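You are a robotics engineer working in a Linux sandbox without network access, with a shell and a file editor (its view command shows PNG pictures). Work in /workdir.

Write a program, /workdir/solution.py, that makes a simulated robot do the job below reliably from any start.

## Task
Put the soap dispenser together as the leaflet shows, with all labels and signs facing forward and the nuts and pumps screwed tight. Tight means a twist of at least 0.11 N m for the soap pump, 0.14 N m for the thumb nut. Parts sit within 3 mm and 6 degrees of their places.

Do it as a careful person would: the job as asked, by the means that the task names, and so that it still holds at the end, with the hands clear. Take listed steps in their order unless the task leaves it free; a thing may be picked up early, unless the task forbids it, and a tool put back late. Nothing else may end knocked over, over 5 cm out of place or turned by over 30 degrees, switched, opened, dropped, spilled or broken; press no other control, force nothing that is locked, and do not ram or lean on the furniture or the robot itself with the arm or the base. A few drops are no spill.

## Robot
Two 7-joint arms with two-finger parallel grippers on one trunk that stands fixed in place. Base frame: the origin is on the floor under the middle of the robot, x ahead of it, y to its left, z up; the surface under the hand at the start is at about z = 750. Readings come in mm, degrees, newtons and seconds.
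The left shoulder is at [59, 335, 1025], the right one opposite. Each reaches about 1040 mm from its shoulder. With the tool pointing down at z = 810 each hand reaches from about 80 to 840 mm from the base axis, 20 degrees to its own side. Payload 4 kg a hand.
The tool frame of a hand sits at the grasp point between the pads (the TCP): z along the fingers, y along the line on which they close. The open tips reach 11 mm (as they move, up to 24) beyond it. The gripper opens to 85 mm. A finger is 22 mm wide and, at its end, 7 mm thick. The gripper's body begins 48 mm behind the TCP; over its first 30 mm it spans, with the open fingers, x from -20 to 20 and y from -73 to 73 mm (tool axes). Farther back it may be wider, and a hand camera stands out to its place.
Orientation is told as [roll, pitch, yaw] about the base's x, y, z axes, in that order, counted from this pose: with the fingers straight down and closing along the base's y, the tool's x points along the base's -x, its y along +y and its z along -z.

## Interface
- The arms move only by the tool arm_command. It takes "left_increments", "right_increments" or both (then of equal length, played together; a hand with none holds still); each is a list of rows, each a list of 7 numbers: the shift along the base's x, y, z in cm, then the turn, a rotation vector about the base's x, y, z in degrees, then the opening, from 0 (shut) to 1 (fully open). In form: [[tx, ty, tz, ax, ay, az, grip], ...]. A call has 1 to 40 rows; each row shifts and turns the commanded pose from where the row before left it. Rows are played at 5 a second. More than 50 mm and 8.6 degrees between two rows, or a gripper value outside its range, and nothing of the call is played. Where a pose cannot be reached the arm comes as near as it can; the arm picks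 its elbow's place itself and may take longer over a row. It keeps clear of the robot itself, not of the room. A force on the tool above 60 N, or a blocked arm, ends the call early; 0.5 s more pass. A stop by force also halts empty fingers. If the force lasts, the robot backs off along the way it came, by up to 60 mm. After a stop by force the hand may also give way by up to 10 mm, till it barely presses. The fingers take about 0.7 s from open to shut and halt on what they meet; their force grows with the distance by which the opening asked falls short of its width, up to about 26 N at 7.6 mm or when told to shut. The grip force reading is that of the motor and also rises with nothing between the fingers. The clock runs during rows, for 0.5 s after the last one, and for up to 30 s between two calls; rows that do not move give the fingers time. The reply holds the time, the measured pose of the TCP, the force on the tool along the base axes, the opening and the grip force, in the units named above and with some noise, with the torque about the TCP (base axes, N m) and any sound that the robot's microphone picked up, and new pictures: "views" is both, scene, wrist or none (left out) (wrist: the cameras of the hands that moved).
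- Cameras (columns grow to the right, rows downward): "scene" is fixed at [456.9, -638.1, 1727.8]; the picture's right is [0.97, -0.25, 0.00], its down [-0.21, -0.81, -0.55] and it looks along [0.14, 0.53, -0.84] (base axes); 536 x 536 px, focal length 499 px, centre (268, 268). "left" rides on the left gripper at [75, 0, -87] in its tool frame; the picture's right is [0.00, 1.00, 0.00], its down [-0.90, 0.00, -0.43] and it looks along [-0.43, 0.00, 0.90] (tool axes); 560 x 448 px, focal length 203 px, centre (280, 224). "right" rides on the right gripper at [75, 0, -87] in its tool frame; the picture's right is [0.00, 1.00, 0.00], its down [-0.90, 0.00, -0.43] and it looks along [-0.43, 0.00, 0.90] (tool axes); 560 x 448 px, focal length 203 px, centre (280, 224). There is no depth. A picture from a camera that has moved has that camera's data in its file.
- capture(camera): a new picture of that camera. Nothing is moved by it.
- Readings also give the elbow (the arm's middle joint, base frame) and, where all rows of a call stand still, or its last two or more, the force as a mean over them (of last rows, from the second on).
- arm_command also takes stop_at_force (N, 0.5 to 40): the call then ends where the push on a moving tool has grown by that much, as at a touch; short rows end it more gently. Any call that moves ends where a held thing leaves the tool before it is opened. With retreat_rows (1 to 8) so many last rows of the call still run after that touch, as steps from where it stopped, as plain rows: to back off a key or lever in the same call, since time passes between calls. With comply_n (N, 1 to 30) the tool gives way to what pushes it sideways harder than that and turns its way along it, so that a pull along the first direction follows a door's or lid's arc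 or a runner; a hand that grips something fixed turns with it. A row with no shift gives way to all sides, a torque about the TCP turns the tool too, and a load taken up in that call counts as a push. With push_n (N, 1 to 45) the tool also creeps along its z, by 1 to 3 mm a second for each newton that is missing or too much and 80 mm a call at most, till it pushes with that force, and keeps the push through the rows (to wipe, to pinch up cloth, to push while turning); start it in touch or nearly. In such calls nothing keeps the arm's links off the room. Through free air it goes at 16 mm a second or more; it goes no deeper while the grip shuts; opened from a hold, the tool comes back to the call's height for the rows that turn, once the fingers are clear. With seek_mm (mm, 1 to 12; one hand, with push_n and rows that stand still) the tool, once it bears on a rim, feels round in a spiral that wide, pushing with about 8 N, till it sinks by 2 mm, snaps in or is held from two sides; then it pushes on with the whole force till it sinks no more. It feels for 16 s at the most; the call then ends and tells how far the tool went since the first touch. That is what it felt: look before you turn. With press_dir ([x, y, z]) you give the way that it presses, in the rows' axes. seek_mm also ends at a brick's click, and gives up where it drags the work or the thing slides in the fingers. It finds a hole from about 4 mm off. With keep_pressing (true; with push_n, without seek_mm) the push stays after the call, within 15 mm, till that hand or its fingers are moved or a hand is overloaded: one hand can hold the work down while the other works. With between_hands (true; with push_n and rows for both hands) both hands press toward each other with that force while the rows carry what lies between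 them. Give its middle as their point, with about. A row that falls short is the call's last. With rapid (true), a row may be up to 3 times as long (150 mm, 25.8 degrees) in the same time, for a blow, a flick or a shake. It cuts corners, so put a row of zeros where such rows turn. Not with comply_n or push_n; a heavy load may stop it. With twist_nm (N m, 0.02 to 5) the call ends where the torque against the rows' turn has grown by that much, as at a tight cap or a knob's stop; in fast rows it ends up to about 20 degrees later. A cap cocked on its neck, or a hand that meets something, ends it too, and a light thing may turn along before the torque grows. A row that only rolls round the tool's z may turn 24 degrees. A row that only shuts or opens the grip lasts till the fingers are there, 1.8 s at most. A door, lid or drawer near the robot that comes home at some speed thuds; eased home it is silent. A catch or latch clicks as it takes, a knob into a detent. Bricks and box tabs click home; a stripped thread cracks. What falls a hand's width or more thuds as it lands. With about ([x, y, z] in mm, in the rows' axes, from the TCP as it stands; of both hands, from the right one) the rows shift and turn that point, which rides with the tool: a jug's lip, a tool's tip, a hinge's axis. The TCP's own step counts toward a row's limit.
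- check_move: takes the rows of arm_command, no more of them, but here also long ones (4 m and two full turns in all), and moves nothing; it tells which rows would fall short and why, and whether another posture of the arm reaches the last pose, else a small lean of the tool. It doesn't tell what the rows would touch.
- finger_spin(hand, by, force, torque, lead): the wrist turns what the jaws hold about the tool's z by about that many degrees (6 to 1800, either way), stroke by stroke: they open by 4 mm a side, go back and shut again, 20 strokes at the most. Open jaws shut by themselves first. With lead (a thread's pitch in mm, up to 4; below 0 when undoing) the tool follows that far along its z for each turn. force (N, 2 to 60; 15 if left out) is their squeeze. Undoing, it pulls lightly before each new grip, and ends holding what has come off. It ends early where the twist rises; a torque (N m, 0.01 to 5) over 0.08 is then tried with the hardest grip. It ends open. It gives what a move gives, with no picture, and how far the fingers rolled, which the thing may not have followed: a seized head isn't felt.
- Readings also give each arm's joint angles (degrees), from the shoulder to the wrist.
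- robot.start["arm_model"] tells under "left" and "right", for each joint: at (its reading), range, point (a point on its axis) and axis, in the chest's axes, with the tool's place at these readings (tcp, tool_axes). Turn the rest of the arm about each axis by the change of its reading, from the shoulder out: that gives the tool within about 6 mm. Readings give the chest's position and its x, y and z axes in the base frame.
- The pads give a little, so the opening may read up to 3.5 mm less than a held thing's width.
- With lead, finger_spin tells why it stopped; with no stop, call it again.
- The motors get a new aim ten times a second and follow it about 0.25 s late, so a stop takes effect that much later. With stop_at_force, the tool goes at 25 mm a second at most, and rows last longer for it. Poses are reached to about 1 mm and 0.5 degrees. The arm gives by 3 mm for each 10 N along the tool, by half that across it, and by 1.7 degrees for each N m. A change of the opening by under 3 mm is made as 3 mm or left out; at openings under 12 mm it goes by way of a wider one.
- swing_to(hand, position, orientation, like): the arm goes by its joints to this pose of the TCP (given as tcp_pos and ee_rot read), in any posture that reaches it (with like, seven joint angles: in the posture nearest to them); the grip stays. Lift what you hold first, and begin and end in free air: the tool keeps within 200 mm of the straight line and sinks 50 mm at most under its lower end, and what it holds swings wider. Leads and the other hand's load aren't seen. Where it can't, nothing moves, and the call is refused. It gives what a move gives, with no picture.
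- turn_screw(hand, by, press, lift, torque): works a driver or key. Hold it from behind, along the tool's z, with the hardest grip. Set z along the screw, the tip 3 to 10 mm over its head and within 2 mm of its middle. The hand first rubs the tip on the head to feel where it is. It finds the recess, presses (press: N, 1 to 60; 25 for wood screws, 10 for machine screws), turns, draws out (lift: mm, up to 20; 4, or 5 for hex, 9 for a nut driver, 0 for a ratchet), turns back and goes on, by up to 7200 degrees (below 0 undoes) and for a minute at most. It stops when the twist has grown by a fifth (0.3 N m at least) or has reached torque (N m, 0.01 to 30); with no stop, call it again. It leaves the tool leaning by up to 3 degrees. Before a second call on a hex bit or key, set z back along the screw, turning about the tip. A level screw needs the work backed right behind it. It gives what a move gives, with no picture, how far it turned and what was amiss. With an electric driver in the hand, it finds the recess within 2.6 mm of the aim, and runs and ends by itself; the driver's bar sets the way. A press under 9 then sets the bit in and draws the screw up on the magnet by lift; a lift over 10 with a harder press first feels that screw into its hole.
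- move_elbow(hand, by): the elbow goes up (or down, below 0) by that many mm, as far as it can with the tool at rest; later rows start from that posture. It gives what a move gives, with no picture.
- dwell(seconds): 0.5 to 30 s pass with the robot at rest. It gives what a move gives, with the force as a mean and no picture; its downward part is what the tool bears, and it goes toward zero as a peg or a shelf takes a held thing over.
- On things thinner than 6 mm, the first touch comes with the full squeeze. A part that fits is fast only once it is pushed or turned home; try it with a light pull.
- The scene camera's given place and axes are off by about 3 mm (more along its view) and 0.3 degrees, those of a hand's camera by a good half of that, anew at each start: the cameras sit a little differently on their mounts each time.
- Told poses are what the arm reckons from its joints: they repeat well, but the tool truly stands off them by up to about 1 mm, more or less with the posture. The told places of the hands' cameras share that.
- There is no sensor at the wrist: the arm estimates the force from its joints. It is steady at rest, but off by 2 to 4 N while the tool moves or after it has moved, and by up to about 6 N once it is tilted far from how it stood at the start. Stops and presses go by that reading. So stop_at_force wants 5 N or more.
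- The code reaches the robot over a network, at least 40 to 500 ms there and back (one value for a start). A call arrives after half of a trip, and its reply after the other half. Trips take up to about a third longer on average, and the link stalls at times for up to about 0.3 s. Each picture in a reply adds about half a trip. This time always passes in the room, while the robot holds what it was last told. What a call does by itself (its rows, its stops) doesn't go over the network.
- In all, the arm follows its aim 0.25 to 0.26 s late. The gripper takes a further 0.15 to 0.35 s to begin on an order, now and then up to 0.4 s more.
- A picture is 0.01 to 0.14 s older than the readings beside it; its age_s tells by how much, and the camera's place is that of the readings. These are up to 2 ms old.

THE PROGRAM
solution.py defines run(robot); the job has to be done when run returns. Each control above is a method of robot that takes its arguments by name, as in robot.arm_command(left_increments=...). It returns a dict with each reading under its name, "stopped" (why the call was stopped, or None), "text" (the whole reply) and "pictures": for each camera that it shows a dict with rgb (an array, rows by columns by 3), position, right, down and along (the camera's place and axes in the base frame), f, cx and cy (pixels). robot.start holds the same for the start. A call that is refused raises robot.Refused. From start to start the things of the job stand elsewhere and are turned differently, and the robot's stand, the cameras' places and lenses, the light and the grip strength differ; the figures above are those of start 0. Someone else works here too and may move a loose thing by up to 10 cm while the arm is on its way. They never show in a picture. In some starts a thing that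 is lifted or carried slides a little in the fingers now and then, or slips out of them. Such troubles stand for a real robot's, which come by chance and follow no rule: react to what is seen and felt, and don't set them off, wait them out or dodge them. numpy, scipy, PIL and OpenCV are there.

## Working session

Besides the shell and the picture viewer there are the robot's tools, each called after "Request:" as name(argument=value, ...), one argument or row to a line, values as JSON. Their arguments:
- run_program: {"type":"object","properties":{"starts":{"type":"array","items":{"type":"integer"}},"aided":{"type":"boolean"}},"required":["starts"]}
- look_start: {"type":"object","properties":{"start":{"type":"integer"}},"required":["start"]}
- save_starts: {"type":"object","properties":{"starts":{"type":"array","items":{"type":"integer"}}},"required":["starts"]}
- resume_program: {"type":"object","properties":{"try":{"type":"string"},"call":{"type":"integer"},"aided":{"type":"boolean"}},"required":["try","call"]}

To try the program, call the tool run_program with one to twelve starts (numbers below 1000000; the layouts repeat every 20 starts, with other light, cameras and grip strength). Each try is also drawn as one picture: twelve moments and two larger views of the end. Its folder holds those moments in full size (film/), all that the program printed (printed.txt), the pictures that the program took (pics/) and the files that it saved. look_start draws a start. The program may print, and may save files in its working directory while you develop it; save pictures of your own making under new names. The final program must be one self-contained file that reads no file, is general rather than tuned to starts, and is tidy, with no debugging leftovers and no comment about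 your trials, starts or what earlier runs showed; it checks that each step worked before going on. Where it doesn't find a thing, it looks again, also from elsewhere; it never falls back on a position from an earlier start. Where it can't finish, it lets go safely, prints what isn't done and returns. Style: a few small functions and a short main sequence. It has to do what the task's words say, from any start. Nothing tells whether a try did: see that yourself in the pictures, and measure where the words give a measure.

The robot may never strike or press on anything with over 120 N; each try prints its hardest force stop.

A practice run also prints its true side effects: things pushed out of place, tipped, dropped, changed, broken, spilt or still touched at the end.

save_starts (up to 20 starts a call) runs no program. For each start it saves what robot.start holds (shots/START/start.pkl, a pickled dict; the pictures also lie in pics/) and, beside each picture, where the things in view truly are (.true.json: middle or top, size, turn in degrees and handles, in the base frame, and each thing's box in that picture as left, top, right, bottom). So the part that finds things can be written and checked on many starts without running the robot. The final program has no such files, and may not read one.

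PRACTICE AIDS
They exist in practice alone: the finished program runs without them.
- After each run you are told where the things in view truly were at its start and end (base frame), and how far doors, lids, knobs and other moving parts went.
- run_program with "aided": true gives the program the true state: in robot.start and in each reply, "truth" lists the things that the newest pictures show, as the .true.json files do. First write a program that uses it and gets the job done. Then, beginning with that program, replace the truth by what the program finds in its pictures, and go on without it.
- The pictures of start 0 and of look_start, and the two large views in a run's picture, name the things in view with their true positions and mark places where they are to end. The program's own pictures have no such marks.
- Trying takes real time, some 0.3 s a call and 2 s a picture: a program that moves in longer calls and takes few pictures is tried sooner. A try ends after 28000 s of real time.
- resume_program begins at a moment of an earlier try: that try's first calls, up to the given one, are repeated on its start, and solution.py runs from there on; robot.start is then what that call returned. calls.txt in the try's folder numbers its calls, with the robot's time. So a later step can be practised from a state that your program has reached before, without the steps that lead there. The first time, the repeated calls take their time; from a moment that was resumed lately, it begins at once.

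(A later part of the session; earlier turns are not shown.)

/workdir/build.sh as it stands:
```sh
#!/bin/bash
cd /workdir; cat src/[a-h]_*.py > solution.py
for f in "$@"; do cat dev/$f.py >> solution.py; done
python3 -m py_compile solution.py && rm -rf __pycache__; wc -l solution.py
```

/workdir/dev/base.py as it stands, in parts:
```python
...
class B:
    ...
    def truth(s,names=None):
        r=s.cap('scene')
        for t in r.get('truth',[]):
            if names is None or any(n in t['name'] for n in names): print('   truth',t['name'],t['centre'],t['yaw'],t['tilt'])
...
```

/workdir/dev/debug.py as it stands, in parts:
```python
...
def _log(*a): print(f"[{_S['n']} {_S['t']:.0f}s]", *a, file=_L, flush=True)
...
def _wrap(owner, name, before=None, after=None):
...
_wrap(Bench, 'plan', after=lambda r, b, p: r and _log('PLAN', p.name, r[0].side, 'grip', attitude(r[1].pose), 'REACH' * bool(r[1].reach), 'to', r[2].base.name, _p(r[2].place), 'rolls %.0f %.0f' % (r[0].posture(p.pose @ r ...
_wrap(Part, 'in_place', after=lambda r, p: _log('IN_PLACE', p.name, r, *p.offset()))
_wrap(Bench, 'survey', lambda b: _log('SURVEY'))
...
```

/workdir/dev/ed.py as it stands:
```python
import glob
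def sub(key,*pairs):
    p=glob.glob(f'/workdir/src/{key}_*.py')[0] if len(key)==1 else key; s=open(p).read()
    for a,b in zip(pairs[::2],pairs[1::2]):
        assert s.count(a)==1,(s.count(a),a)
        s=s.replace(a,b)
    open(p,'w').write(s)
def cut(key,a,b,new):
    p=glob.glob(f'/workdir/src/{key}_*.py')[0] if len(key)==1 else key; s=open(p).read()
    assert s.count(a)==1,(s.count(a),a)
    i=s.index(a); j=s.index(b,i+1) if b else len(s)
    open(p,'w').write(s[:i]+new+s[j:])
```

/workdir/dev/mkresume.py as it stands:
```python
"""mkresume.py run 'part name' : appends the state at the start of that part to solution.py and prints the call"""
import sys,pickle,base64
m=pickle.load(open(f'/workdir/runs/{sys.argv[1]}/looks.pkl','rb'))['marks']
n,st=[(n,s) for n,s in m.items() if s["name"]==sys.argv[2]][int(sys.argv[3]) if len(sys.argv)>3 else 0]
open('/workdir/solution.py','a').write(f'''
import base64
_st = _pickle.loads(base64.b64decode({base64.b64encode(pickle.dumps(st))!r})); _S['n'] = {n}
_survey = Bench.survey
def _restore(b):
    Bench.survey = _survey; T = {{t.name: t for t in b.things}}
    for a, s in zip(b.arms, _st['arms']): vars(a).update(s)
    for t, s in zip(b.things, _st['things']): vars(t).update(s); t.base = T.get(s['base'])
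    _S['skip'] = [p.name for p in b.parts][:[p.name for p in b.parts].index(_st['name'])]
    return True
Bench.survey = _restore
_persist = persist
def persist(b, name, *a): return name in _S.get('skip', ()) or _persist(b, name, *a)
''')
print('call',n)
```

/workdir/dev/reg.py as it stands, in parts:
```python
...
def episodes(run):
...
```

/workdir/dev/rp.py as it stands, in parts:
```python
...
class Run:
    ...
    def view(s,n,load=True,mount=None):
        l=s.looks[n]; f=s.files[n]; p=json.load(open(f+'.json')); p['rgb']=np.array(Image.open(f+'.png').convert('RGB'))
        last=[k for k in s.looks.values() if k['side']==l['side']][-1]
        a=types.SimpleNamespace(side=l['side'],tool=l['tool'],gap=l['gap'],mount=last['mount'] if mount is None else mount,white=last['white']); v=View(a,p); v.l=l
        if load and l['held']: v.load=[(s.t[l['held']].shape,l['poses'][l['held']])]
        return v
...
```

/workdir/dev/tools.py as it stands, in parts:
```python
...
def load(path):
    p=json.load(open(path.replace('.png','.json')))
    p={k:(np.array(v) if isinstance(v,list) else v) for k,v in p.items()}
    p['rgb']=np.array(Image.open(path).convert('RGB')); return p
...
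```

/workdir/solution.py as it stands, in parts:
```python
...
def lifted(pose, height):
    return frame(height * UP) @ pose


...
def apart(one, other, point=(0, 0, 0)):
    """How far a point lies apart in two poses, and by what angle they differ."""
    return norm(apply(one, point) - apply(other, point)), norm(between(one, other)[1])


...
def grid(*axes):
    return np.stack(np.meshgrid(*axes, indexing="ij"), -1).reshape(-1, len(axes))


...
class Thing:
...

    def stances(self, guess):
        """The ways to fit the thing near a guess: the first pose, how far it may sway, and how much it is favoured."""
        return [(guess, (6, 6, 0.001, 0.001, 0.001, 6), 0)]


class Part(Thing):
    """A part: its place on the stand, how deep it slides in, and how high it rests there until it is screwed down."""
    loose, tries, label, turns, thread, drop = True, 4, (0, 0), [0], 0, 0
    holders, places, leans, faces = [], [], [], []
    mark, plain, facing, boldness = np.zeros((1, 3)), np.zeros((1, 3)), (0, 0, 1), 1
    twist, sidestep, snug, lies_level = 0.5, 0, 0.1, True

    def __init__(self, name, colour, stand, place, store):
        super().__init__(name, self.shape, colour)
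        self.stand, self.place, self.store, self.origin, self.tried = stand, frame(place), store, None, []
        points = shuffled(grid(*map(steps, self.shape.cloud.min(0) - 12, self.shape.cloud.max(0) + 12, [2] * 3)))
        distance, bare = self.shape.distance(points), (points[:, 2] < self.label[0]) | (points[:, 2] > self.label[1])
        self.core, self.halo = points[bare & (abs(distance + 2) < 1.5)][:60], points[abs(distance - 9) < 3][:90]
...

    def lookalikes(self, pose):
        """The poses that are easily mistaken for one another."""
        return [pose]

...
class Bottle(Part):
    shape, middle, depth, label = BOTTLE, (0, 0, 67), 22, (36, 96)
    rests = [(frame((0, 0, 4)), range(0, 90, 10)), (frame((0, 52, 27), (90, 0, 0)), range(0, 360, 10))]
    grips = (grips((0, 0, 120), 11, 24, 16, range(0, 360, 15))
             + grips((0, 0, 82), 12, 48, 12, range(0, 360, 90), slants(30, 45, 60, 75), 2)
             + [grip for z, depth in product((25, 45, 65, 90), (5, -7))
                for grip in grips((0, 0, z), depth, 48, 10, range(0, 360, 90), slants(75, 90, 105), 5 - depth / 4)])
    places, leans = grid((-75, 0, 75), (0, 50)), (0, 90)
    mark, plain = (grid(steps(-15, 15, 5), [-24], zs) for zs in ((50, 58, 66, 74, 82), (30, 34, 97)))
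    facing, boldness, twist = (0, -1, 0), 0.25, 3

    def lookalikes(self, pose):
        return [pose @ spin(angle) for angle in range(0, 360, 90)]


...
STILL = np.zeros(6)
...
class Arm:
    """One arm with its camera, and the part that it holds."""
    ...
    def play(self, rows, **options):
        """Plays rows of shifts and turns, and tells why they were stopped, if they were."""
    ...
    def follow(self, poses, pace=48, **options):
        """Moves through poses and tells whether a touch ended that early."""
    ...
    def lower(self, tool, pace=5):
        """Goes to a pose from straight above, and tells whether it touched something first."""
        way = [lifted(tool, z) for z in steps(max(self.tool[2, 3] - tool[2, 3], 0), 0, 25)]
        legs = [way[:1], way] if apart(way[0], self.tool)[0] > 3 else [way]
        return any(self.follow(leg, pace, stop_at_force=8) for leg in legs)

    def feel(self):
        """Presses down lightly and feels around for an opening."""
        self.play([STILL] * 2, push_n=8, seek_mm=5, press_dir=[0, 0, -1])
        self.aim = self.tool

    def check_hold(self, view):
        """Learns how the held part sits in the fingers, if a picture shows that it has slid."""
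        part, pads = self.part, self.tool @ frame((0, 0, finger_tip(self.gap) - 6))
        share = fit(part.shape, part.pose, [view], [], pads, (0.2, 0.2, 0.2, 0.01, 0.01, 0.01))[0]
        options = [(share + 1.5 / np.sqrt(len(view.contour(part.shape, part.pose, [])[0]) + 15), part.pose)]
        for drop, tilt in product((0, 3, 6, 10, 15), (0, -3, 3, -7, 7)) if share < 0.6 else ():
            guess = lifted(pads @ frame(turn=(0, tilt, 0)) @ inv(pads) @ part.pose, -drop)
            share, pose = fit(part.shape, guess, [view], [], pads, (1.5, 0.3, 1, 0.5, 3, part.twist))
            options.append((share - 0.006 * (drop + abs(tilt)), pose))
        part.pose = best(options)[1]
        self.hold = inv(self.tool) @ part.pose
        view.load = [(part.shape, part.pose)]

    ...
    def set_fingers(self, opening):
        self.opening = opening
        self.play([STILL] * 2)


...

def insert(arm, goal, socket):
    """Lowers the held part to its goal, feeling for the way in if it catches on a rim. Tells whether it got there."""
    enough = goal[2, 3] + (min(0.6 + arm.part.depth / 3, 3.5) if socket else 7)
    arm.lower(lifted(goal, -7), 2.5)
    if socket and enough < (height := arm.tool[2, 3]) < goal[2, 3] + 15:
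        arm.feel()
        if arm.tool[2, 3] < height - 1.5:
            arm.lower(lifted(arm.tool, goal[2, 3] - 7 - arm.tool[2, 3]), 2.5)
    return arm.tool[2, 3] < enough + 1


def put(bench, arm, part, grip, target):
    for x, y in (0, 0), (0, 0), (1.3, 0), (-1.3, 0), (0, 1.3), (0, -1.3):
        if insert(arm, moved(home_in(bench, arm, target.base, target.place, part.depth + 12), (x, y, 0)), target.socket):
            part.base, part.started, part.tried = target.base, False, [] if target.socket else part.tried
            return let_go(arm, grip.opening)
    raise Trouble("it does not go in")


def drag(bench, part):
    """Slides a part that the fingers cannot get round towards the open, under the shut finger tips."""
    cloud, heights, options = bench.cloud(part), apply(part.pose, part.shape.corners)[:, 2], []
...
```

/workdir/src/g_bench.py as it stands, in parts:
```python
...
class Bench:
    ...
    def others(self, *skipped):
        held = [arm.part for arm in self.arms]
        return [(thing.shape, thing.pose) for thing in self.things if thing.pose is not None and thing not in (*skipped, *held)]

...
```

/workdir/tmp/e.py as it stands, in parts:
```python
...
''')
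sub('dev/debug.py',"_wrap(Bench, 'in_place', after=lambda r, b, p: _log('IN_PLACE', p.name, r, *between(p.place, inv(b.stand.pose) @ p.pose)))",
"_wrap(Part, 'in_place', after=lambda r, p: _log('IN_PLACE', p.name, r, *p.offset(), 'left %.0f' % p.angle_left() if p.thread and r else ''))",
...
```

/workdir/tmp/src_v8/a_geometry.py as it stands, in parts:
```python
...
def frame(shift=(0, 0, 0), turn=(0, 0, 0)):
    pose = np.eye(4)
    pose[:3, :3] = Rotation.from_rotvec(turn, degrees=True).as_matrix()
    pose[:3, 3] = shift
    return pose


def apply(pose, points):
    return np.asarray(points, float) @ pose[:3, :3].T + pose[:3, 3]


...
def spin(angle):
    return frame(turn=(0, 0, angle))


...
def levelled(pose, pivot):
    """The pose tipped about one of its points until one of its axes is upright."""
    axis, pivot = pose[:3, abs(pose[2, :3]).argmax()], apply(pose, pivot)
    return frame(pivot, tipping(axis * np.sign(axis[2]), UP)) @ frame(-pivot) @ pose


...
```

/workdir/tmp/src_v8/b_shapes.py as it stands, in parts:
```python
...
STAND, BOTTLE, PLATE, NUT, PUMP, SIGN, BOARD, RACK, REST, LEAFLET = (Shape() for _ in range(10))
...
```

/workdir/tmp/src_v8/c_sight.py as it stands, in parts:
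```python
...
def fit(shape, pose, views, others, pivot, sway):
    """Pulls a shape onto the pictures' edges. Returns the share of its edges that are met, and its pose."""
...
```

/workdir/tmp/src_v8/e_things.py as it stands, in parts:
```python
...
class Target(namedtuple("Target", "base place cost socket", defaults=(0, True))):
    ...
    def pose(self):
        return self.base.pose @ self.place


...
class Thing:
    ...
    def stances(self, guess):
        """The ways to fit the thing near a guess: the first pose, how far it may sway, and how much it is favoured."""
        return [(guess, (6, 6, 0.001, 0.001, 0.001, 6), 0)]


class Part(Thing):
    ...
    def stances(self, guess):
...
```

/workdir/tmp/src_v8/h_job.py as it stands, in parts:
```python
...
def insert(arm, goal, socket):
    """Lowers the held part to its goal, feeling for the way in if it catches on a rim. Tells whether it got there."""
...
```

View /workdir/tmp/a.png

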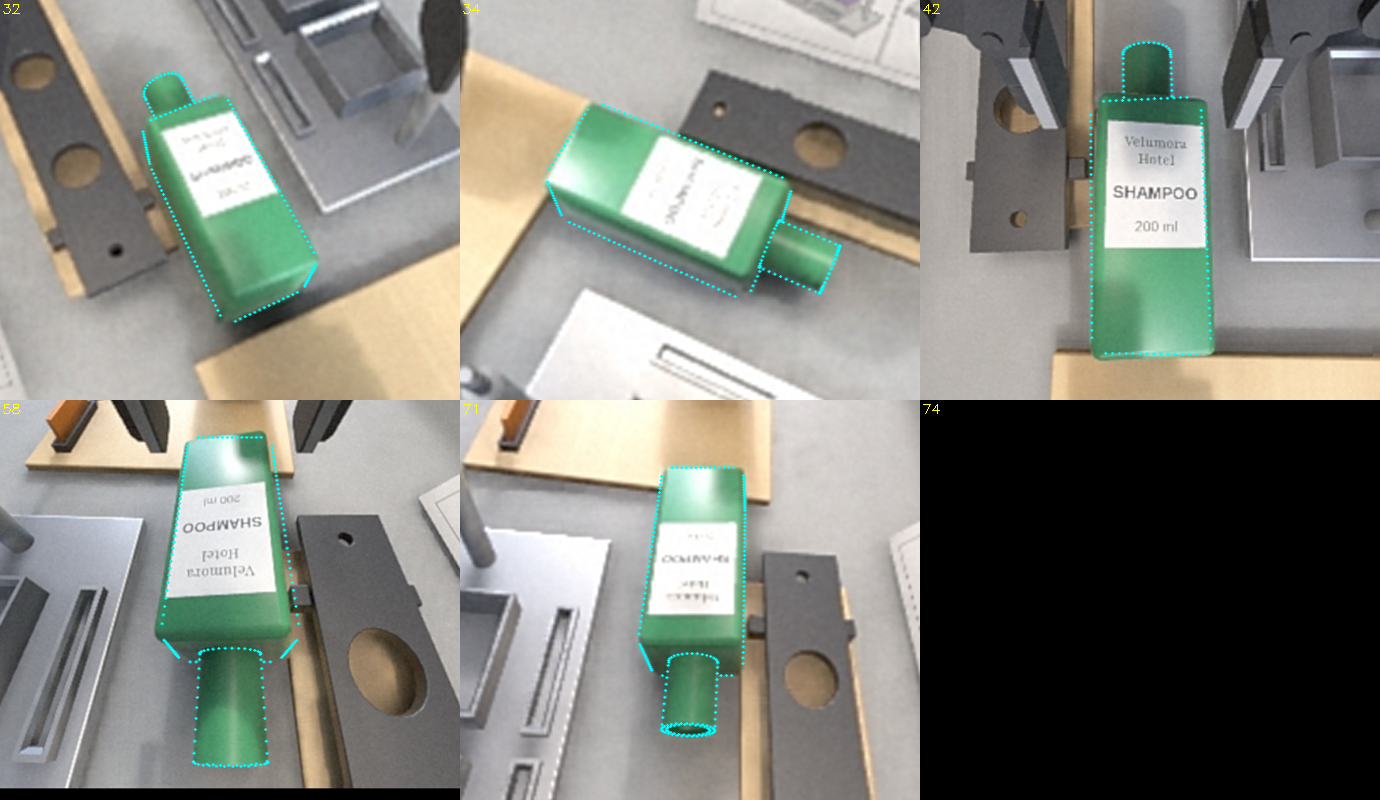

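```bash
cd /workdir && cat > tmp/i3.py <<'E'
import sys,time; sys.path.insert(0,'/workdir/dev')
from reg import *
for run in sys.argv[1:]:
    for R,b,t,L in episodes(run):
        if t.shape is not BOTTLE or abs(t.pose[2,2])>0.5: continue
        V=[R.view(n) for n in L]; truth=[u for n in L for u in R.looks[n]['truth'] if u['name']==t.name]
        if not truth: continue
        out=[]
        lev=levelled(t.pose,t.middle)
        S=t.stances(t.pose)+[(frame(apply(lev,t.middle))@frame(-apply(lev,t.middle))@lev@spin(a),(5,5,2,9,9,6),-0.07) for a in (-12,12)]
        for start,sway,fav in S:
            s,p=fit(t.shape,start,V,b.others(t),frame(apply(start,t.middle)),sway)
            roll=(np.degrees(np.arctan2(*p[2,:2]))+45)%90-45
            out.append('%2.0f%+.0f r%.0f z%.0f'%(100*s,100*fav,roll,apply(p,t.middle)[2]-750))
        print(run[4:],L[-1],len(L),'true z%.0f'%(truth[-1]['centre'][2]-750),' | '.join(out),flush=True)
E
OMP_NUM_THREADS=1 python3 tmp/i3.py 053_start92 049_start84 053_start102 049_start82 049_start89
```

```text
start92 34 2 true z28 67-7 r8 z27 | 62+0 r0 z27 | 57+4 r0 z24 | 58-7 r-4 z25 | 72-7 r15 z27
start92 39 1 true z28 79-7 r-5 z25 | 75+0 r-0 z27 | 74+4 r-0 z24 | 79-7 r-5 z25 | 76-7 r4 z25
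start92 42 2 true z28 79-7 r-5 z25 | 68+0 r0 z27 | 67+4 r-0 z24 | 63-7 r-11 z25 | 80-7 r9 z27
start92 52 2 true z28 58-7 r-5 z25 | 59-2 r-5 z25 | 59+0 r0 z27 | 52+4 r0 z24 | 50-7 r-8 z25 | 72-7 r9 z27
start92 55 1 true z28 73-7 r1 z27 | 71+0 r0 z27 | 67+4 r0 z24 | 73-7 r-5 z28 | 73-7 r7 z27
start92 58 2 true z28 61-7 r2 z27 | 60+0 r0 z27 | 54+4 r0 z24 | 56-7 r-5 z28 | 74-7 r12 z28
start92 66 2 true z28 75-7 r10 z27 | 61+0 r0 z27 | 54+4 r0 z24 | 61-7 r3 z26 | 72-7 r17 z28
start92 71 1 true z28 78-7 r10 z27 | 80-2 r10 z27 | 65+0 r0 z26 | 64+4 r-0 z24 | 54-7 r-11 z27 | 81-7 r10 z27
start92 74 2 true z28 83-7 r10 z28 | 83-2 r10 z28 | 59+0 r0 z27 | 59+4 r-0 z24 | 54-7 r-8 z29 | 83-7 r10 z28
start84 38 2 true z29 66-7 r-9 z30 | 48+0 r-0 z29 | 41+4 r0 z32 | 66-7 r-13 z29 | 50-7 r4 z29
start84 43 1 true z29 72-7 r-12 z29 | 67-2 r-9 z29 | 68+0 r0 z29 | 67+4 r0 z32 | 72-7 r-12 z29 | 73-7 r3 z29
start84 49 2 true z29 67-7 r-10 z29 | 48+0 r-0 z28 | 40+4 r0 z32 | 67-7 r-12 z29 | 49-7 r4 z29
start84 54 1 true z29 73-7 r-11 z29 | 72-2 r-10 z29 | 69+0 r-0 z29 | 64+4 r-0 z32 | 74-7 r-11 z29 | 69-7 r5 z30
start84 60 2 true z29 66-7 r-9 z29 | 51+0 r0 z28 | 42+4 r0 z32 | 69-7 r-13 z29 | 51-7 r-0 z28
start84 65 1 true z29 74-7 r-10 z30 | 71-2 r-10 z29 | 56+0 r-0 z29 | 54+4 r-0 z32 | 74-7 r-10 z30 | 50-7 r7 z29
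start84 68 2 true z29 79-7 r-15 z30 | 74-2 r-13 z30 | 49+0 r-0 z29 | 43+4 r-0 z32 | 79-7 r-15 z30 | 40-7 r18 z30
start84 162 2 true z24 24-7 r-19 z31 | 23-2 r-15 z31 | 25+0 r0 z28 | 20+4 r0 z32 | 24-7 r-19 z31 | 20-7 r8 z29
start84 164 3 true z24 35-7 r-19 z28 | 32-2 r-15 z28 | 27+0 r0 z29 | 24+4 r0 z32 | 34-7 r-19 z27 | 27-7 r6 z29
start84 167 4 true z24 27-7 r-18 z27 | 27-2 r-15 z27 | 22+0 r-0 z29 | 20+4 r-0 z32 | 26-7 r-17 z27 | 20-7 r3 z30
start84 171 5 true z24 26-7 r-18 z28 | 24-2 r-16 z28 | 21+0 r-0 z29 | 19+4 r0 z32 | 25-7 r-18 z28 | 20-7 r3 z29
start84 175 6 true z24 27-7 r-19 z28 | 25-2 r-16 z28 | 19+0 r-0 z29 | 17+4 r-0 z32 | 26-7 r-18 z28 | 19-7 r10 z28
start84 179 1 true z24 73-7 r-2 z24 | 69+0 r-0 z24 | 68+4 r-0 z24 | 70-7 r-4 z24 | 69-7 r-0 z24
start84 182 2 true z24 74-7 r-1 z24 | 74+0 r-0 z24 | 74+4 r-0 z24 | 75-7 r-1 z24 | 74-7 r-0 z24
start102 155 6 true z24 63-7 r2 z22 | 63+0 r0 z23 | 61+4 r0 z24 | 63-7 r1 z23 | 63-7 r2 z22
start102 211 2 true z24 71-7 r1 z24 | 71+0 r0 z24 | 71+4 r0 z24 | 71-7 r0 z24 | 72-7 r1 z24
start102 213 3 true z24 70-7 r-0 z24 | 70+0 r-0 z24 | 70+4 r-0 z24 | 70-7 r-0 z24 | 70-7 r-0 z24
start102 216 4 true z24 69-7 r-0 z24 | 69+0 r-0 z24 | 69+4 r-0 z24 | 69-7 r-0 z24 | 69-7 r-0 z24
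start102 220 5 true z24 72-7 r-0 z24 | 71+0 r-0 z24 | 71+4 r-0 z24 | 72-7 r-0 z24 | 72-7 r0 z24
start102 224 6 true z24 72-7 r-0 z24 | 72+0 r-0 z24 | 72+4 r-0 z24 | 72-7 r-0 z24 | 72-7 r-0 z24
start102 228 1 true z24 75-7 r1 z24 | 74+0 r0 z24 | 74+4 r0 z24 | 74-7 r0 z24 | 72-7 r6 z24
start102 231 2 true z24 73-7 r0 z23 | 72+0 r0 z23 | 71+4 r-0 z24 | 73-7 r0 z23 | 66-7 r1 z23
start102 269 2 true z24 74-7 r0 z24 | 73+0 r0 z24 | 72+4 r0 z24 | 74-7 r0 z24 | 74-7 r1 z24
start102 271 3 true z24 72-7 r-0 z24 | 71+0 r-0 z24 | 71+4 r-0 z24 | 72-7 r-0 z24 | 73-7 r-0 z24
start102 274 4 true z24 71-7 r-0 z24 | 70+0 r-0 z24 | 70+4 r-0 z24 | 71-7 r-0 z24 | 71-7 r-0 z24
start102 278 5 true z24 72-7 r-0 z24 | 72+0 r-0 z24 | 72+4 r-0 z24 | 72-7 r-0 z24 | 72-7 r-0 z24
start102 282 6 true z24 72-7 r-0 z24 | 72+0 r-0 z24 | 72+4 r-0 z24 | 72-7 r-0 z24 | 72-7 r-0 z24
start102 286 1 true z24 73-7 r1 z23 | 73+0 r0 z24 | 73+4 r0 z24 | 73-7 r0 z23 | 71-7 r5 z24
start102 289 2 true z24 73-7 r0 z23 | 73+0 r0 z24 | 72+4 r0 z24 | 73-7 r-0 z23 | 64-7 r2 z24
start82 112 2 true z24 86-7 r0 z24 | 86+0 r0 z24 | 86+4 r0 z24 | 86-7 r0 z24 | 86-7 r0 z24
start82 114 3 true z24 86-7 r1 z24 | 85+0 r0 z24 | 85+4 r0 z24 | 86-7 r1 z24 | 86-7 r1 z24
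start82 117 4 true z24 87-7 r1 z24 | 86+0 r0 z24 | 86+4 r0 z24 | 87-7 r1 z24 | 87-7 r1 z24
start82 121 5 true z24 88-7 r1 z24 | 87+0 r0 z24 | 87+4 r0 z24 | 88-7 r0 z24 | 88-7 r1 z24
start82 125 6 true z24 87-7 r0 z24 | 87+0 r0 z24 | 87+4 r0 z24 | 88-7 r0 z24 | 88-7 r0 z24
start82 129 1 true z24 88-7 r1 z23 | 88+0 r0 z23 | 87+4 r0 z24 | 79-7 r-4 z24 | 86-7 r4 z23
start82 132 2 true z24 82-7 r1 z24 | 81+0 r0 z24 | 81+4 r0 z24 | 81-7 r0 z24 | 82-7 r1 z24
```

```bash
cd /workdir && python3 - <<'E'
import sys; sys.path.insert(0,'dev')
from ed import *
sub('e','''    def lookalikes(self, pose):
        return [pose @ spin(angle) for angle in range(0, 360, 90)]
''','''    def stances(self, guess):
        """A lying bottle may rest with one edge on something."""
        rolled = [(levelled(guess, self.middle) @ spin(angle), (5, 5, 2, 9, 9, 6), -0.05) for angle in (-12, 12)]
        return super().stances(guess) + rolled * bool(abs(guess[2, 2]) < 0.5)

    def lookalikes(self, pose):
        return [pose @ spin(angle) for angle in range(0, 360, 90)]
''')
E
grep -E "picked .*nut|inserted" runs/053_start93/debug.txt runs/053_start94/debug.txt | grep -A1 nut | cut -c1-160
./build.sh; cat >> solution.py <<'E'

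def run(robot):
    np.set_printoptions(precision=1, suppress=True, linewidth=200)
    arm = Arm(robot, 'right'); arm.opening = 0; home = arm.tool
    def show(tag, r=None):
        F = np.array(arm.reply['right_ft_force'])
        print(tag, r, 'd', (arm.tool[:3, 3] - home[:3, 3]) @ home[:3, :3], 'F', F @ home[:3, :3], 't', arm.reply['time'])
    arm.play([STILL] * 3); show('rest')
    for size in (1.5, 2.5):
        for axis in (1, 0):
            for k in (-1, 1):
                r = arm.follow([home @ frame(np.eye(3)[axis] * k * size)], 0.5, stop_at_force=5); show(f'{size} ax{axis} {k}', r)
                arm.play([STILL] * 3); show('   rest')
            arm.follow([home], 1); show('home')
    arm.feel(); show('felt'); print(arm.reply['text'][-300:])
    arm.set_fingers(34); arm.follow([lifted(arm.aim, 60)], 8); arm.play([STILL], views='wrist')
E
```

```text
runs/053_start93/debug.txt:[194 559s]  picked left thumb nut r 488.9,-216.7,791.3 lean 0,0 yaw -170 roll -18/-17 gap 21.8
runs/053_start93/debug.txt:[201 572s]  inserted True [-0.7 -0.5 -0.8] [-0.2  0.2  0. ]
runs/053_start93/debug.txt:[312 829s]  picked right thumb nut r 664.7,-349.1,795.6 lean 7,13 yaw 150 roll -20/-27 gap 21.8
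runs/053_start93/debug.txt:[319 845s]  inserted True [0.1 0.3 0.5] [-0.1 -0.1  0.1]
--
runs/053_start94/debug.txt:[185 509s]  picked left thumb nut r 507.7,-310.0,792.0 lean -0,0 yaw -148 roll 12/17 gap 21.5
runs/053_start94/debug.txt:[192 523s]  inserted True [-0.7 -0.  -0.9] [-0.2  0.1 -0.2]
runs/053_start94/debug.txt:[303 770s]  picked right thumb nut r 484.4,-524.9,784.8 lean 0,0 yaw 90 roll -46/-77 gap 21.5
runs/053_start94/debug.txt:[312 804s]  inserted True [ 6.8  4.8 -1.9] [ 0.3  0.4 -0. ]
1373 solution.py
```

Request:
resume_program(
  try="053_start92",
  call=268,
  aided=true,
)

```text
start 92: the program ran to its end; ended at 818 s after 25 calls; force stops 0; side effects: none; picture: runs/054_start92/film.png
truly, at the start (base frame, mm): dispenser stand middle [360.0, -35.0, 817.0], turned 91.0 degrees; shampoo refill middle [461.0, 76.0, 778.0], turned -179.0 degrees; shampoo sign middle [330.0, 270.0, 772.0], turned -90.0 degrees; conditioner refill middle [445.0, 348.0, 825.0], turned -95.0 degrees; conditioner sign middle [330.0, 198.0, 772.0], turned -90.0 degrees; body wash refill middle [465.0, 270.0, 825.0], turned -87.0 degrees; body wash sign middle [330.0, 342.0, 772.0], turned -90.0 degrees; lock plate middle [526.0, -33.0, 774.0], turned -87.0 degrees; soap pump middle [427.0, -329.0, 842.0], turned -96.0 degrees; soap pump middle [419.0, -398.0, 842.0], turned -96.0 degrees; soap pump middle [412.0, -468.0, 842.0], turned -96.0 degrees; thumb nut middle [285.0, -289.0, 761.0], turned -94.0 degrees; thumb nut middle [485.0, -240.0, 757.0], turned -132.0 degrees; refill board middle [405.0, 270.0, 758.0], turned -90.0 degrees; plate rest middle [526.0, -33.0, 760.0], turned -87.0 degrees; dispenser leaflet middle [695.0, -65.0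, 883.0], turned -86.0 degrees
truly, at the end (base frame, mm): dispenser stand middle [360.0, -35.0, 817.0], turned 91.0 degrees; shampoo refill middle [346.0, -106.0, 829.0], turned 91.0 degrees; shampoo sign middle [330.0, 270.0, 772.0], turned -90.0 degrees; conditioner refill middle [345.0, -36.0, 829.0], turned 90.0 degrees; conditioner sign middle [330.0, 198.0, 772.0], turned -90.0 degrees; body wash refill middle [344.0, 34.0, 829.0], turned 91.0 degrees; body wash sign middle [330.0, 342.0, 772.0], turned -90.0 degrees; lock plate middle [344.0, -35.0, 872.0], turned -89.0 degrees; soap pump middle [427.0, -329.0, 842.0], turned -96.0 degrees; soap pump middle [419.0, -398.0, 842.0], turned -96.0 degrees; soap pump middle [412.0, -468.0, 842.0], turned -96.0 degrees; thumb nut middle [285.0, -289.0, 761.0], turned -94.0 degrees; thumb nut middle [347.0, -160.0, 889.0], turned -128.0 degrees; plate rest middle [526.0, -33.0, 760.0], turned -87.0 degrees; pump board middle [388.0, -395.0, 809.0], turned -96.0 degrees; dispenser leaflet middle [695.0, -65.0, 883.0], turned -86.0 degrees
rest None d [0.8 0.2 0.1] F [ 0.9 -0.2  0.3] t 772.6
1.5 ax1 -1 False d [ 0.5 -1.  -0.1] F [ 0.7 -0.6  0.8] t 774.3
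   rest None d [ 0.5 -1.  -0.1] F [ 0.9 -0.6  1. ] t 775.6
1.5 ax1 1 False d [0.2 1.5 0. ] F [ 1.7 -0.4  1. ] t 777.7
   rest None d [0.1 1.4 0. ] F [ 1.8 -0.2  0.6] t 779.0
home None d [ 0.8  0.2 -0.1] F [3.4 0.7 0.9] t 780.3
1.5 ax0 -1 False d [-1.8 -0.7  0.5] F [1.4 0.7 2. ] t 782.0
   rest None d [-1.9 -0.7  0.5] F [1.4 0.6 2. ] t 783.2
1.5 ax0 1 False d [ 1.6 -0.1 -0. ] F [ 1.3 -1.   0.3] t 785.6
   rest None d [ 1.4 -0.1 -0. ] F [ 1.  -0.8  0.6] t 786.9
home None d [0.5 0.3 0.1] F [ 0.  -1.   0.3] t 788.2
2.5 ax1 -1 False d [ 0.9 -2.3  0.2] F [ 0.6 -0.4 -0.5] t 790.3
   rest None d [ 0.9 -2.3  0.2] F [ 0.3 -0.4 -0.5] t 791.6
2.5 ax1 1 False d [0.6 2.1 0.1] F [0.6 0.8 0. ] t 794.4
   rest None d [0.4 2.  0.1] F [ 0.3  0.8 -0.1] t 795.8
home None d [-0.4 -0.   0.2] F [ 1.4  0.  -0.9] t 797.2
2.5 ax0 -1 False d [-2.5 -0.2  0.4] F [1.3 0.3 0.3] t 799.1
   rest None d [-2.5 -0.2  0.4] F [ 1.5  0.3 -0. ] t 800.4
2.5 ax0 1 False d [ 2.8 -0.9 -0.1] F [1.5 1.6 0.4] t 803.5
   rest None d [ 2.7 -0.8 -0.1] F [1.6 1.6 0.7] t 804.8
home None d [0.  0.1 0. ] F [ 2.6  1.5 -0.2] t 806.2
felt None d [-0.7  0.6  3.3] F [ 2.1 -0.5  1. ] t 813.1
60.0, -260.0]
the right tool went since the first touch: [0.2, -0.5, -2.6]
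chest position: [-0.1, 0.0, 1024.9]
chest axes: [[1.0, 0.0, 0.0], [0.0, 1.0, 0.0], [0.0, 0.0, 1.0]]
stopped in row 2 (right hand): it sank and bears again, or is held from two sides; the commanded pose is now the measured one
```

Request:
resume_program(
  try="053_start94",
  call=310,
  aided=true,
)

```text
start 94: the program ran to its end; ended at 840 s after 25 calls; force stops 0; side effects: none; picture: runs/055_start94/film.png
truly, at the start (base frame, mm): dispenser stand middle [494.0, -58.0, 817.0], turned -51.0 degrees; shampoo refill middle [545.0, 210.0, 825.0], turned -81.0 degrees; shampoo sign middle [480.0, 220.0, 772.0], turned -90.0 degrees; conditioner refill middle [595.0, 298.0, 825.0], turned -95.0 degrees; conditioner sign middle [480.0, 148.0, 772.0], turned -90.0 degrees; body wash refill middle [615.0, 220.0, 825.0], turned -87.0 degrees; body wash sign middle [480.0, 292.0, 772.0], turned -90.0 degrees; lock plate middle [682.0, -92.0, 774.0], turned -90.0 degrees; soap pump middle [608.0, -326.0, 842.0], turned -90.0 degrees; soap pump middle [607.0, -396.0, 842.0], turned -90.0 degrees; soap pump middle [607.0, -466.0, 842.0], turned -90.0 degrees; thumb nut middle [485.0, -525.0, 757.0], turned -119.0 degrees; thumb nut middle [509.0, -309.0, 765.0], turned -163.0 degrees; pump board middle [575.0, -396.0, 809.0], turned -90.0 degrees; refill board middle [555.0, 220.0, 758.0], turned -90.0 degrees; plate rest middle [682.0, -92.0, 760.0], turned -90.0 degrees
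truly, at the end (base frame, mm): dispenser stand middle [494.0, -57.0, 817.0], turned -51.0 degrees; shampoo refill middle [462.0, 7.0, 829.0], turned -52.0 degrees; shampoo sign middle [480.0, 220.0, 772.0], turned -90.0 degrees; conditioner refill middle [506.0, -47.0, 829.0], turned -51.0 degrees; conditioner sign middle [480.0, 148.0, 772.0], turned -90.0 degrees; body wash refill middle [550.0, -103.0, 829.0], turned -51.0 degrees; body wash sign middle [480.0, 292.0, 772.0], turned -90.0 degrees; lock plate middle [507.0, -48.0, 872.0], turned 129.0 degrees; soap pump middle [608.0, -326.0, 842.0], turned -90.0 degrees; soap pump middle [607.0, -396.0, 842.0], turned -90.0 degrees; soap pump middle [607.0, -466.0, 842.0], turned -90.0 degrees; thumb nut middle [584.0, -145.0, 889.0], turned 13.0 degrees; thumb nut middle [428.0, 50.0, 883.0], turned -136.0 degrees; plate rest middle [682.0, -92.0, 760.0], turned -90.0 degrees; dispenser leaflet middle [860.0, -121.0, 883.0], turned -82.0 degrees; pump board middle [575.0, -396.0, 809.0], turned -90.0 degrees
rest None d [ 0.1 -0.1 -0.4] F [ 1.  -0.4 -0.9] t 786.0
1.5 ax1 -1 False d [-0.6 -1.9 -0.5] F [ 1.   1.  -0.6] t 787.6
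   rest None d [-0.4 -1.9 -0.6] F [ 1.2  0.2 -0.7] t 789.0
1.5 ax1 1 False d [ 0.4  1.1 -0.7] F [0.1 0.1 0.1] t 791.1
   rest None d [ 0.5  1.  -0.8] F [0.  0.1 0.1] t 792.3
home None d [-0.1 -0.2 -0.3] F [ 0.7  0.8 -0.1] t 793.5
1.5 ax0 -1 False d [-1.5 -0.6 -0.2] F [0.9 0.8 0.2] t 794.9
   rest None d [-1.5 -0.6 -0. ] F [0.9 0.8 0.2] t 796.1
1.5 ax0 1 False d [ 1.6 -0.4 -0.3] F [-0.3  0.2 -0.4] t 798.1
   rest None d [ 1.6 -0.4 -0.3] F [-0.2  0.2 -0.2] t 799.3
home None d [-0.3  0.  -0. ] F [ 0.7 -0.5 -0.3] t 800.5
2.5 ax1 -1 False d [-0.1 -3.3 -0.3] F [ 0.5  0.4 -1.1] t 802.4
   rest None d [-0.2 -3.  -0.3] F [ 0.9  0.1 -1.4] t 803.6
2.5 ax1 1 False d [-0.7  2.4 -0.4] F [ 1.1 -0.9 -0.3] t 806.6
   rest None d [-0.7  2.4 -0.4] F [ 1.1 -0.7 -0.4] t 807.8
home None d [ 0.1  0.5 -0.2] F [ 0.8 -0.2  0.2] t 809.2
2.5 ax0 -1 False d [-2.3  0.1 -0.5] F [ 1.5 -0.2 -0.1] t 811.2
   rest None d [-2.3  0.1 -0.5] F [ 1.5 -0.3 -0.3] t 812.4
2.5 ax0 1 False d [ 2.5  0.3 -0.4] F [-0.5  0.3  0.2] t 815.1
   rest None d [ 2.5  0.2 -0.4] F [-0.5  0.3  0.4] t 816.3
home None d [-0.3  0.5 -0.2] F [0.6 0.4 0.7] t 817.7
felt None d [ 6.5 -0.6  2.8] F [-6.9  3.  -8.5] t 834.9
 71.9, 5.6, 67.5, 14.8]
right_elbow: [329.0, -259.0, 1341.0]
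right joints allow a turn about the tool's z of: [230.0, -190.0]
the right tool went since the first touch: [5.0, 4.4, -2.5]
chest position: [-0.2, -0.0, 1024.6]
chest axes: [[1.0, 0.0, 0.0002], [0.0, 1.0, 0.0001], [-0.0002, -0.0001, 1.0]]
```

```bash
cd /workdir && tail -18 solution.py && diff -r src tmp/src_v8
```

```text
    persist(bench, "parking", bench.park)
    print("Not done: " + ", ".join(part.name for part in waiting) if waiting else "The dispenser is complete.")

def run(robot):
    np.set_printoptions(precision=1, suppress=True, linewidth=200)
    arm = Arm(robot, 'right'); arm.opening = 0; home = arm.tool
    def show(tag, r=None):
        F = np.array(arm.reply['right_ft_force'])
        print(tag, r, 'd', (arm.tool[:3, 3] - home[:3, 3]) @ home[:3, :3], 'F', F @ home[:3, :3], 't', arm.reply['time'])
    arm.play([STILL] * 3); show('rest')
    for size in (1.5, 2.5):
        for axis in (1, 0):
            for k in (-1, 1):
                r = arm.follow([home @ frame(np.eye(3)[axis] * k * size)], 0.5, stop_at_force=5); show(f'{size} ax{axis} {k}', r)
                arm.play([STILL] * 3); show('   rest')
            arm.follow([home], 1); show('home')
    arm.feel(); show('felt'); print(arm.reply['text'][-300:])
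    arm.set_fingers(34); arm.follow([lifted(arm.aim, 60)], 8); arm.play([STILL], views='wrist')
diff -r src/e_things.py tmp/src_v8/e_things.py
139,143d138
<     def stances(self, guess):
<         """A lying bottle may rest with one edge on something."""
<         rolled = [(levelled(guess, self.middle) @ spin(angle), (5, 5, 2, 9, 9, 6), -0.05) for angle in (-12, 12)]
<         return super().stances(guess) + rolled * bool(abs(guess[2, 2]) < 0.5)
< 
```

Request:
resume_program(
  try="053_start93",
  call=201,
  aided=true,
)

```text
start 93: the program ran to its end; ended at 617 s after 25 calls; force stops 0; side effects: none; picture: runs/056_start93/film.png
truly, at the start (base frame, mm): dispenser stand middle [558.0, -24.0, 817.0], turned -88.0 degrees; shampoo refill middle [542.0, 256.0, 825.0], turned -1.0 degrees; shampoo sign middle [480.0, 320.0, 772.0], turned -90.0 degrees; conditioner refill middle [595.0, 398.0, 825.0], turned -95.0 degrees; conditioner sign middle [480.0, 248.0, 772.0], turned -90.0 degrees; body wash refill middle [615.0, 320.0, 825.0], turned -87.0 degrees; body wash sign middle [480.0, 392.0, 772.0], turned -90.0 degrees; lock plate middle [702.0, -46.0, 774.0], turned -81.0 degrees; soap pump middle [609.0, -268.0, 842.0], turned -99.0 degrees; soap pump middle [598.0, -337.0, 842.0], turned -99.0 degrees; soap pump middle [586.0, -406.0, 842.0], turned -99.0 degrees; thumb nut middle [664.0, -348.0, 765.0], turned 45.0 degrees; thumb nut middle [489.0, -216.0, 765.0], turned 167.0 degrees; pump board middle [566.0, -332.0, 809.0], turned -99.0 degrees; refill board middle [555.0, 320.0, 758.0], turned -90.0 degrees; plate rest middle [702.0, -46.0, 760.0], turned -81.0 degrees
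truly, at the end (base frame, mm): dispenser stand middle [558.0, -24.0, 817.0], turned -88.0 degrees; shampoo refill middle [571.0, 46.0, 829.0], turned -88.0 degrees; shampoo sign middle [480.0, 320.0, 772.0], turned -90.0 degrees; conditioner refill middle [573.0, -23.0, 829.0], turned -89.0 degrees; conditioner sign middle [480.0, 248.0, 772.0], turned -90.0 degrees; body wash refill middle [575.0, -93.0, 829.0], turned -88.0 degrees; body wash sign middle [480.0, 392.0, 772.0], turned -90.0 degrees; lock plate middle [573.0, -23.0, 872.0], turned -89.0 degrees; soap pump middle [609.0, -268.0, 842.0], turned -99.0 degrees; soap pump middle [598.0, -337.0, 842.0], turned -99.0 degrees; soap pump middle [586.0, -406.0, 842.0], turned -99.0 degrees; thumb nut middle [664.0, -348.0, 765.0], turned 45.0 degrees; thumb nut middle [569.0, 101.0, 889.0], turned -146.0 degrees; plate rest middle [702.0, -46.0, 760.0], turned -81.0 degrees; refill board middle [555.0, 320.0, 758.0], turned -90.0 degrees; dispenser leaflet middle [874.0, -40.0, 883.0], turned -90.0 degrees
rest None d [ 0.5  0.2 -2.7] F [0.  0.2 0.4] t 573.8
1.5 ax1 -1 False d [ 0.1 -0.6  0. ] F [-0.7  2.5 -0.3] t 576.1
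   rest None d [ 0.1 -0.6  0. ] F [-0.7  2.5 -0.3] t 577.4
1.5 ax1 1 False d [0.2 0.5 0.2] F [-2.1 -2.2 -0.3] t 579.5
   rest None d [0.2 0.5 0.2] F [-2.1 -2.2 -0.2] t 580.8
home None d [0.1 0.4 0.2] F [-0.9 -0.7  0.2] t 582.1
1.5 ax0 -1 False d [-0.3  0.3  0.1] F [1.8 0.2 0.4] t 583.8
   rest None d [-0.3  0.3  0.1] F [1.8 0.2 0.4] t 585.1
1.5 ax0 1 False d [ 0.8  0.3 -0. ] F [-3.6  0.4  0.6] t 587.1
   rest None d [ 0.8  0.3 -0. ] F [-3.6  0.4  0.7] t 588.4
home None d [ 0.7  0.3 -0. ] F [-1.2  0.9  1.1] t 589.7
2.5 ax1 -1 False d [-0.  -0.2  0.1] F [-0.3  3.6  1.2] t 591.8
   rest None d [-0.1 -0.3  0.1] F [-0.2  3.6  1.2] t 593.1
2.5 ax1 1 False d [-0.  -0.2  0.1] F [-0.9  1.3  0.8] t 595.2
   rest None d [-0.  -0.2  0.1] F [-0.8  0.9  0.8] t 596.5
home None d [0.1 0.5 0.2] F [0.3 1.2 0.4] t 597.5
2.5 ax0 -1 True d [-0.2  0.2  0.2] F [0.4 1.4 0.3] t 599.6
   rest None d [-0.2  0.   0.1] F [-0.1  1.4  0.5] t 600.9
2.5 ax0 1 True d [ 0.6  0.1 -0. ] F [-0.6  0.9 -0.2] t 603.2
   rest None d [ 0.6  0.1 -0. ] F [-0.3  0.8 -0.2] t 604.5
home None d [ 0.6  0.1 -0. ] F [-0.3  0.9 -0.3] t 605.6
felt None d [-1.2 -0.7  0.2] F [-0.9  1.1  0.6] t 612.1
-180.0]
the right tool went since the first touch: [-1.3, -0.8, 0.1]
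chest position: [0.1, 0.1, 1024.7]
chest axes: [[1.0, -0.0001, 0.0], [0.0001, 1.0, 0.0], [0.0, 0.0, 1.0]]
stopped in row 2 (right hand): it sank and bears again, or is held from two sides; the commanded pose is now the measured one
```

```bash
cd /workdir && python3 - <<'E'
import pickle,glob,re,numpy as np
d=pickle.load(open('/workdir/runs/053_start93/looks.pkl','rb'))
for n,name,side,r in d['calls']:
    if 200<=n<=203: print(n,name,r['time'],r[side+'_tcp_pos'],r[side+'_ft_force'],r[side+'_finger_gap'],(r['stopped'] or '')[:200])
D=[]
for run in glob.glob('runs/053_*')+glob.glob('runs/049_*'):
    C=pickle.load(open(run+'/looks.pkl','rb'))['calls']
    for a,b in zip(C,C[1:]):
        if a[3]['stopped'] and 'changed by' in a[3]['stopped'] and b[3][b[2]+'_finger_gap']>a[3][a[2]+'_finger_gap']+3 and a[2]==b[2]:
            D.append((a[3][a[2]+'_finger_gap'],*(np.array(b[3][b[2]+'_tcp_pos'])-a[3][a[2]+'_tcp_pos'])))
D=np.array(D); print(len(D)); print(np.percentile(D[:,3],[0,5,25,50,75,95,100])); N=D[abs(D[:,0]-21.7)<.6]; print(np.sort(N[:,3]).round(1))
E
cat runs/056_start93/calls.txt | sed -n '199,206p' | cut -c1-220
```

```text
200 arm_command 569.5 [571.3, 101.6, 921.8] [0.8, -0.3, -0.6] 21.8 
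201 arm_command 572.5 [570.3, 101.2, 907.7] [0.5, -0.8, -3.3] 21.8 stopped in row 10 (right hand): the force on the tool changed by as much as was asked; the commanded pose now lies on the row's line, as far along as the tool got
202 arm_command 574.0 [570.9, 101.5, 909.8] [0.1, -0.2, 0.0] 33.9 
203 arm_command 575.7 [571.1, 101.8, 934.8] [0.1, -0.9, -0.4] 33.9 
300
[-0.3 -0.1  0.   0.   0.   0.1  2.1]
[-0.1 -0.1 -0.1 -0.1 -0.1 -0.1 -0.1 -0.1 -0.1 -0.1 -0.1  0.   0.   0.
  0.   0.   0.   0.   0.   0.   0.   0.   0.   0.   0.   0.   0.   0.
  0.   0.   0.   0.   0.   0.   0.   0.   0.   0.   0.   0.   0.   0.
  0.   0.   0.1  0.1  0.1  0.1  0.1  0.1  1.3  2.1]
199 568.6 s arm_command
200 569.5 s arm_command
201 572.5 s arm_command
202 573.8 s arm_command
203 576.1 s arm_command
204 577.4 s arm_command
205 579.5 s arm_command
206 580.8 s arm_command
```

```bash
cd /workdir && python3 - <<'E'
import sys; sys.path.insert(0,'dev')
from ed import *
cut('h','def insert(arm, goal, socket):','def put(','''def insert(arm, goal, socket):
    """Lowers the held part to its goal, twisting it or feeling for the way in if it catches. Tells whether it got there."""
    part = arm.part
    enough = goal[2, 3] + (min(0.6 + part.depth / 3, 3.5) if socket else 7)

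    def arrived(margin):
        """The height alone does not tell whether a nut is on its stud or stands on top of it."""
        return arm.tool[2, 3] < enough + margin and not (socket and isinstance(part, Nut) and arm.slides())

    for twist in part.wiggles if socket else [0]:
        arm.lower(lifted(goal @ arm.hold @ spin(twist) @ inv(arm.hold), -7), 2.5)
        if arrived(0):
            return True
    if socket and (height := arm.tool[2, 3]) < goal[2, 3] + 15:
        arm.feel()
        if arm.tool[2, 3] < height - 1.5:
            arm.lower(lifted(arm.tool, goal[2, 3] - 7 - arm.tool[2, 3]), 2.5)
    return arrived(1)


''')
sub('f','''    def check_hold(self, view):''','''    def slides(self):
        """Nudges the held part to both sides, and tells whether it is free to follow."""
        ends = []
        for distance in 2.5, -5, 2.5:
            self.play([np.r_[self.tool[:3, 1] * distance / 4, 0, 0, 0]] * 4 + [STILL] * 2)
            ends.append(self.tool)
        self.aim = self.tool
        return apart(*ends[:2])[0] > 3.5

    def check_hold(self, view):''')
sub('e','''    holders, places, leans, faces = [], [], [], []
''','''    holders, places, leans, faces, wiggles = [], [], [], [], [0]
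''','''    places, leans = grid((-75, 0, 75), (0, 50)), (0, 90)
''','''    places, leans, wiggles = grid((-75, 0, 75), (0, 50)), (0, 90), (0, 2.5, -2.5)
''')
sub('dev/debug.py','''_wrap(Part, 'in_place',''','''_wrap(Arm, 'slides', after=lambda r, a: _log(' SLIDES', r, *(np.array(c[3][a.side + '_tcp_pos']) - _S['calls'][-4][3][a.side + '_tcp_pos'] for c in _S['calls'][-3:])))
_wrap(Part, 'in_place',''')
E
cat > dev/stop.py <<'E'

_persist2 = persist
def persist(b, name, *a):
    if name == _STOP: raise SystemExit
    return _persist2(b, name, *a)
E
./build.sh debug; python3 dev/mkresume.py 053_start102 'conditioner refill'; cat dev/stop.py >> solution.py; echo "_STOP = 'left thumb nut'" >> solution.py
```

```text
1474 solution.py
call 69
```

Request:
resume_program(
  try="053_start102",
  call=69,
  aided=true,
)

```text
start 102: the program ran to its end; ended at 691 s after 143 calls; force stops 0; side effects: none; picture: runs/057_start102/film.png
truly, at the start (base frame, mm): dispenser stand middle [407.0, -11.0, 817.0], turned -103.0 degrees; shampoo refill middle [484.0, 214.0, 825.0], turned 97.0 degrees; shampoo sign middle [380.0, 320.0, 772.0], turned -90.0 degrees; conditioner refill middle [495.0, 398.0, 825.0], turned -95.0 degrees; conditioner sign middle [380.0, 248.0, 772.0], turned -90.0 degrees; body wash refill middle [633.0, 275.0, 774.0], turned -18.0 degrees; body wash sign middle [380.0, 392.0, 772.0], turned -90.0 degrees; lock plate middle [549.0, -5.0, 774.0], turned -96.0 degrees; soap pump middle [508.0, -251.0, 842.0], turned -92.0 degrees; soap pump middle [506.0, -321.0, 842.0], turned -92.0 degrees; soap pump middle [504.0, -391.0, 842.0], turned -92.0 degrees; thumb nut middle [305.0, -388.0, 757.0], turned -42.0 degrees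; thumb nut middle [565.0, -267.0, 765.0], turned -156.0 degrees; refill board middle [455.0, 320.0, 758.0], turned -90.0 degrees; pump board middle [474.0, -320.0, 809.0], turned -92.0 degrees; plate rest middle [549.0, -5.0, 760.0], turned -96.0 degrees
truly, at the end (base frame, mm): dispenser stand middle [407.0, -11.0, 817.0], turned -103.0 degrees; shampoo refill middle [437.0, 54.0, 829.0], turned -102.0 degrees; shampoo sign middle [380.0, 320.0, 772.0], turned -90.0 degrees; conditioner refill middle [422.0, -14.0, 829.0], turned -102.0 degrees; conditioner sign middle [380.0, 248.0, 772.0], turned -90.0 degrees; body wash refill middle [407.0, -82.0, 829.0], turned -103.0 degrees; lock plate middle [421.0, -13.0, 872.0], turned -103.0 degrees; soap pump middle [508.0, -251.0, 842.0], turned -92.0 degrees; soap pump middle [506.0, -321.0, 842.0], turned -92.0 degrees; soap pump middle [504.0, -391.0, 842.0], turned -92.0 degrees; thumb nut middle [305.0, -388.0, 757.0], turned -42.0 degrees; thumb nut middle [565.0, -267.0, 765.0], turned -156.0 degrees; plate rest middle [549.0, -5.0, 760.0], turned -96.0 degrees; refill board middle [455.0, 320.0, 758.0], turned -90.0 degrees; pump board middle [474.0, -320.0, 809.0], turned -92.0 degrees; dispenser leaflet middle [769.0, -12.0, 883.0], turned -74.0 degrees
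le(bench) if persist(bench, "survey", bench.survey) else bench.parts
              ~~~~~~~~^^^^^^^
  File "solution.py", line 1380, in assemble
    if isinstance(part, kind) and part in waiting and persist(bench, part.name, partial(advance, bench, part)):
                                                      ~~~~~~~^^^^^^^^^^^^^^^^^^^^^^^^^^^^^^^^^^^^^^^^^^^^^^^^^
  File "solution.py", line 1491, in persist
    if name == _STOP: raise SystemExit
                      ^^^^^^^^^^^^^^^^
SystemExit
```

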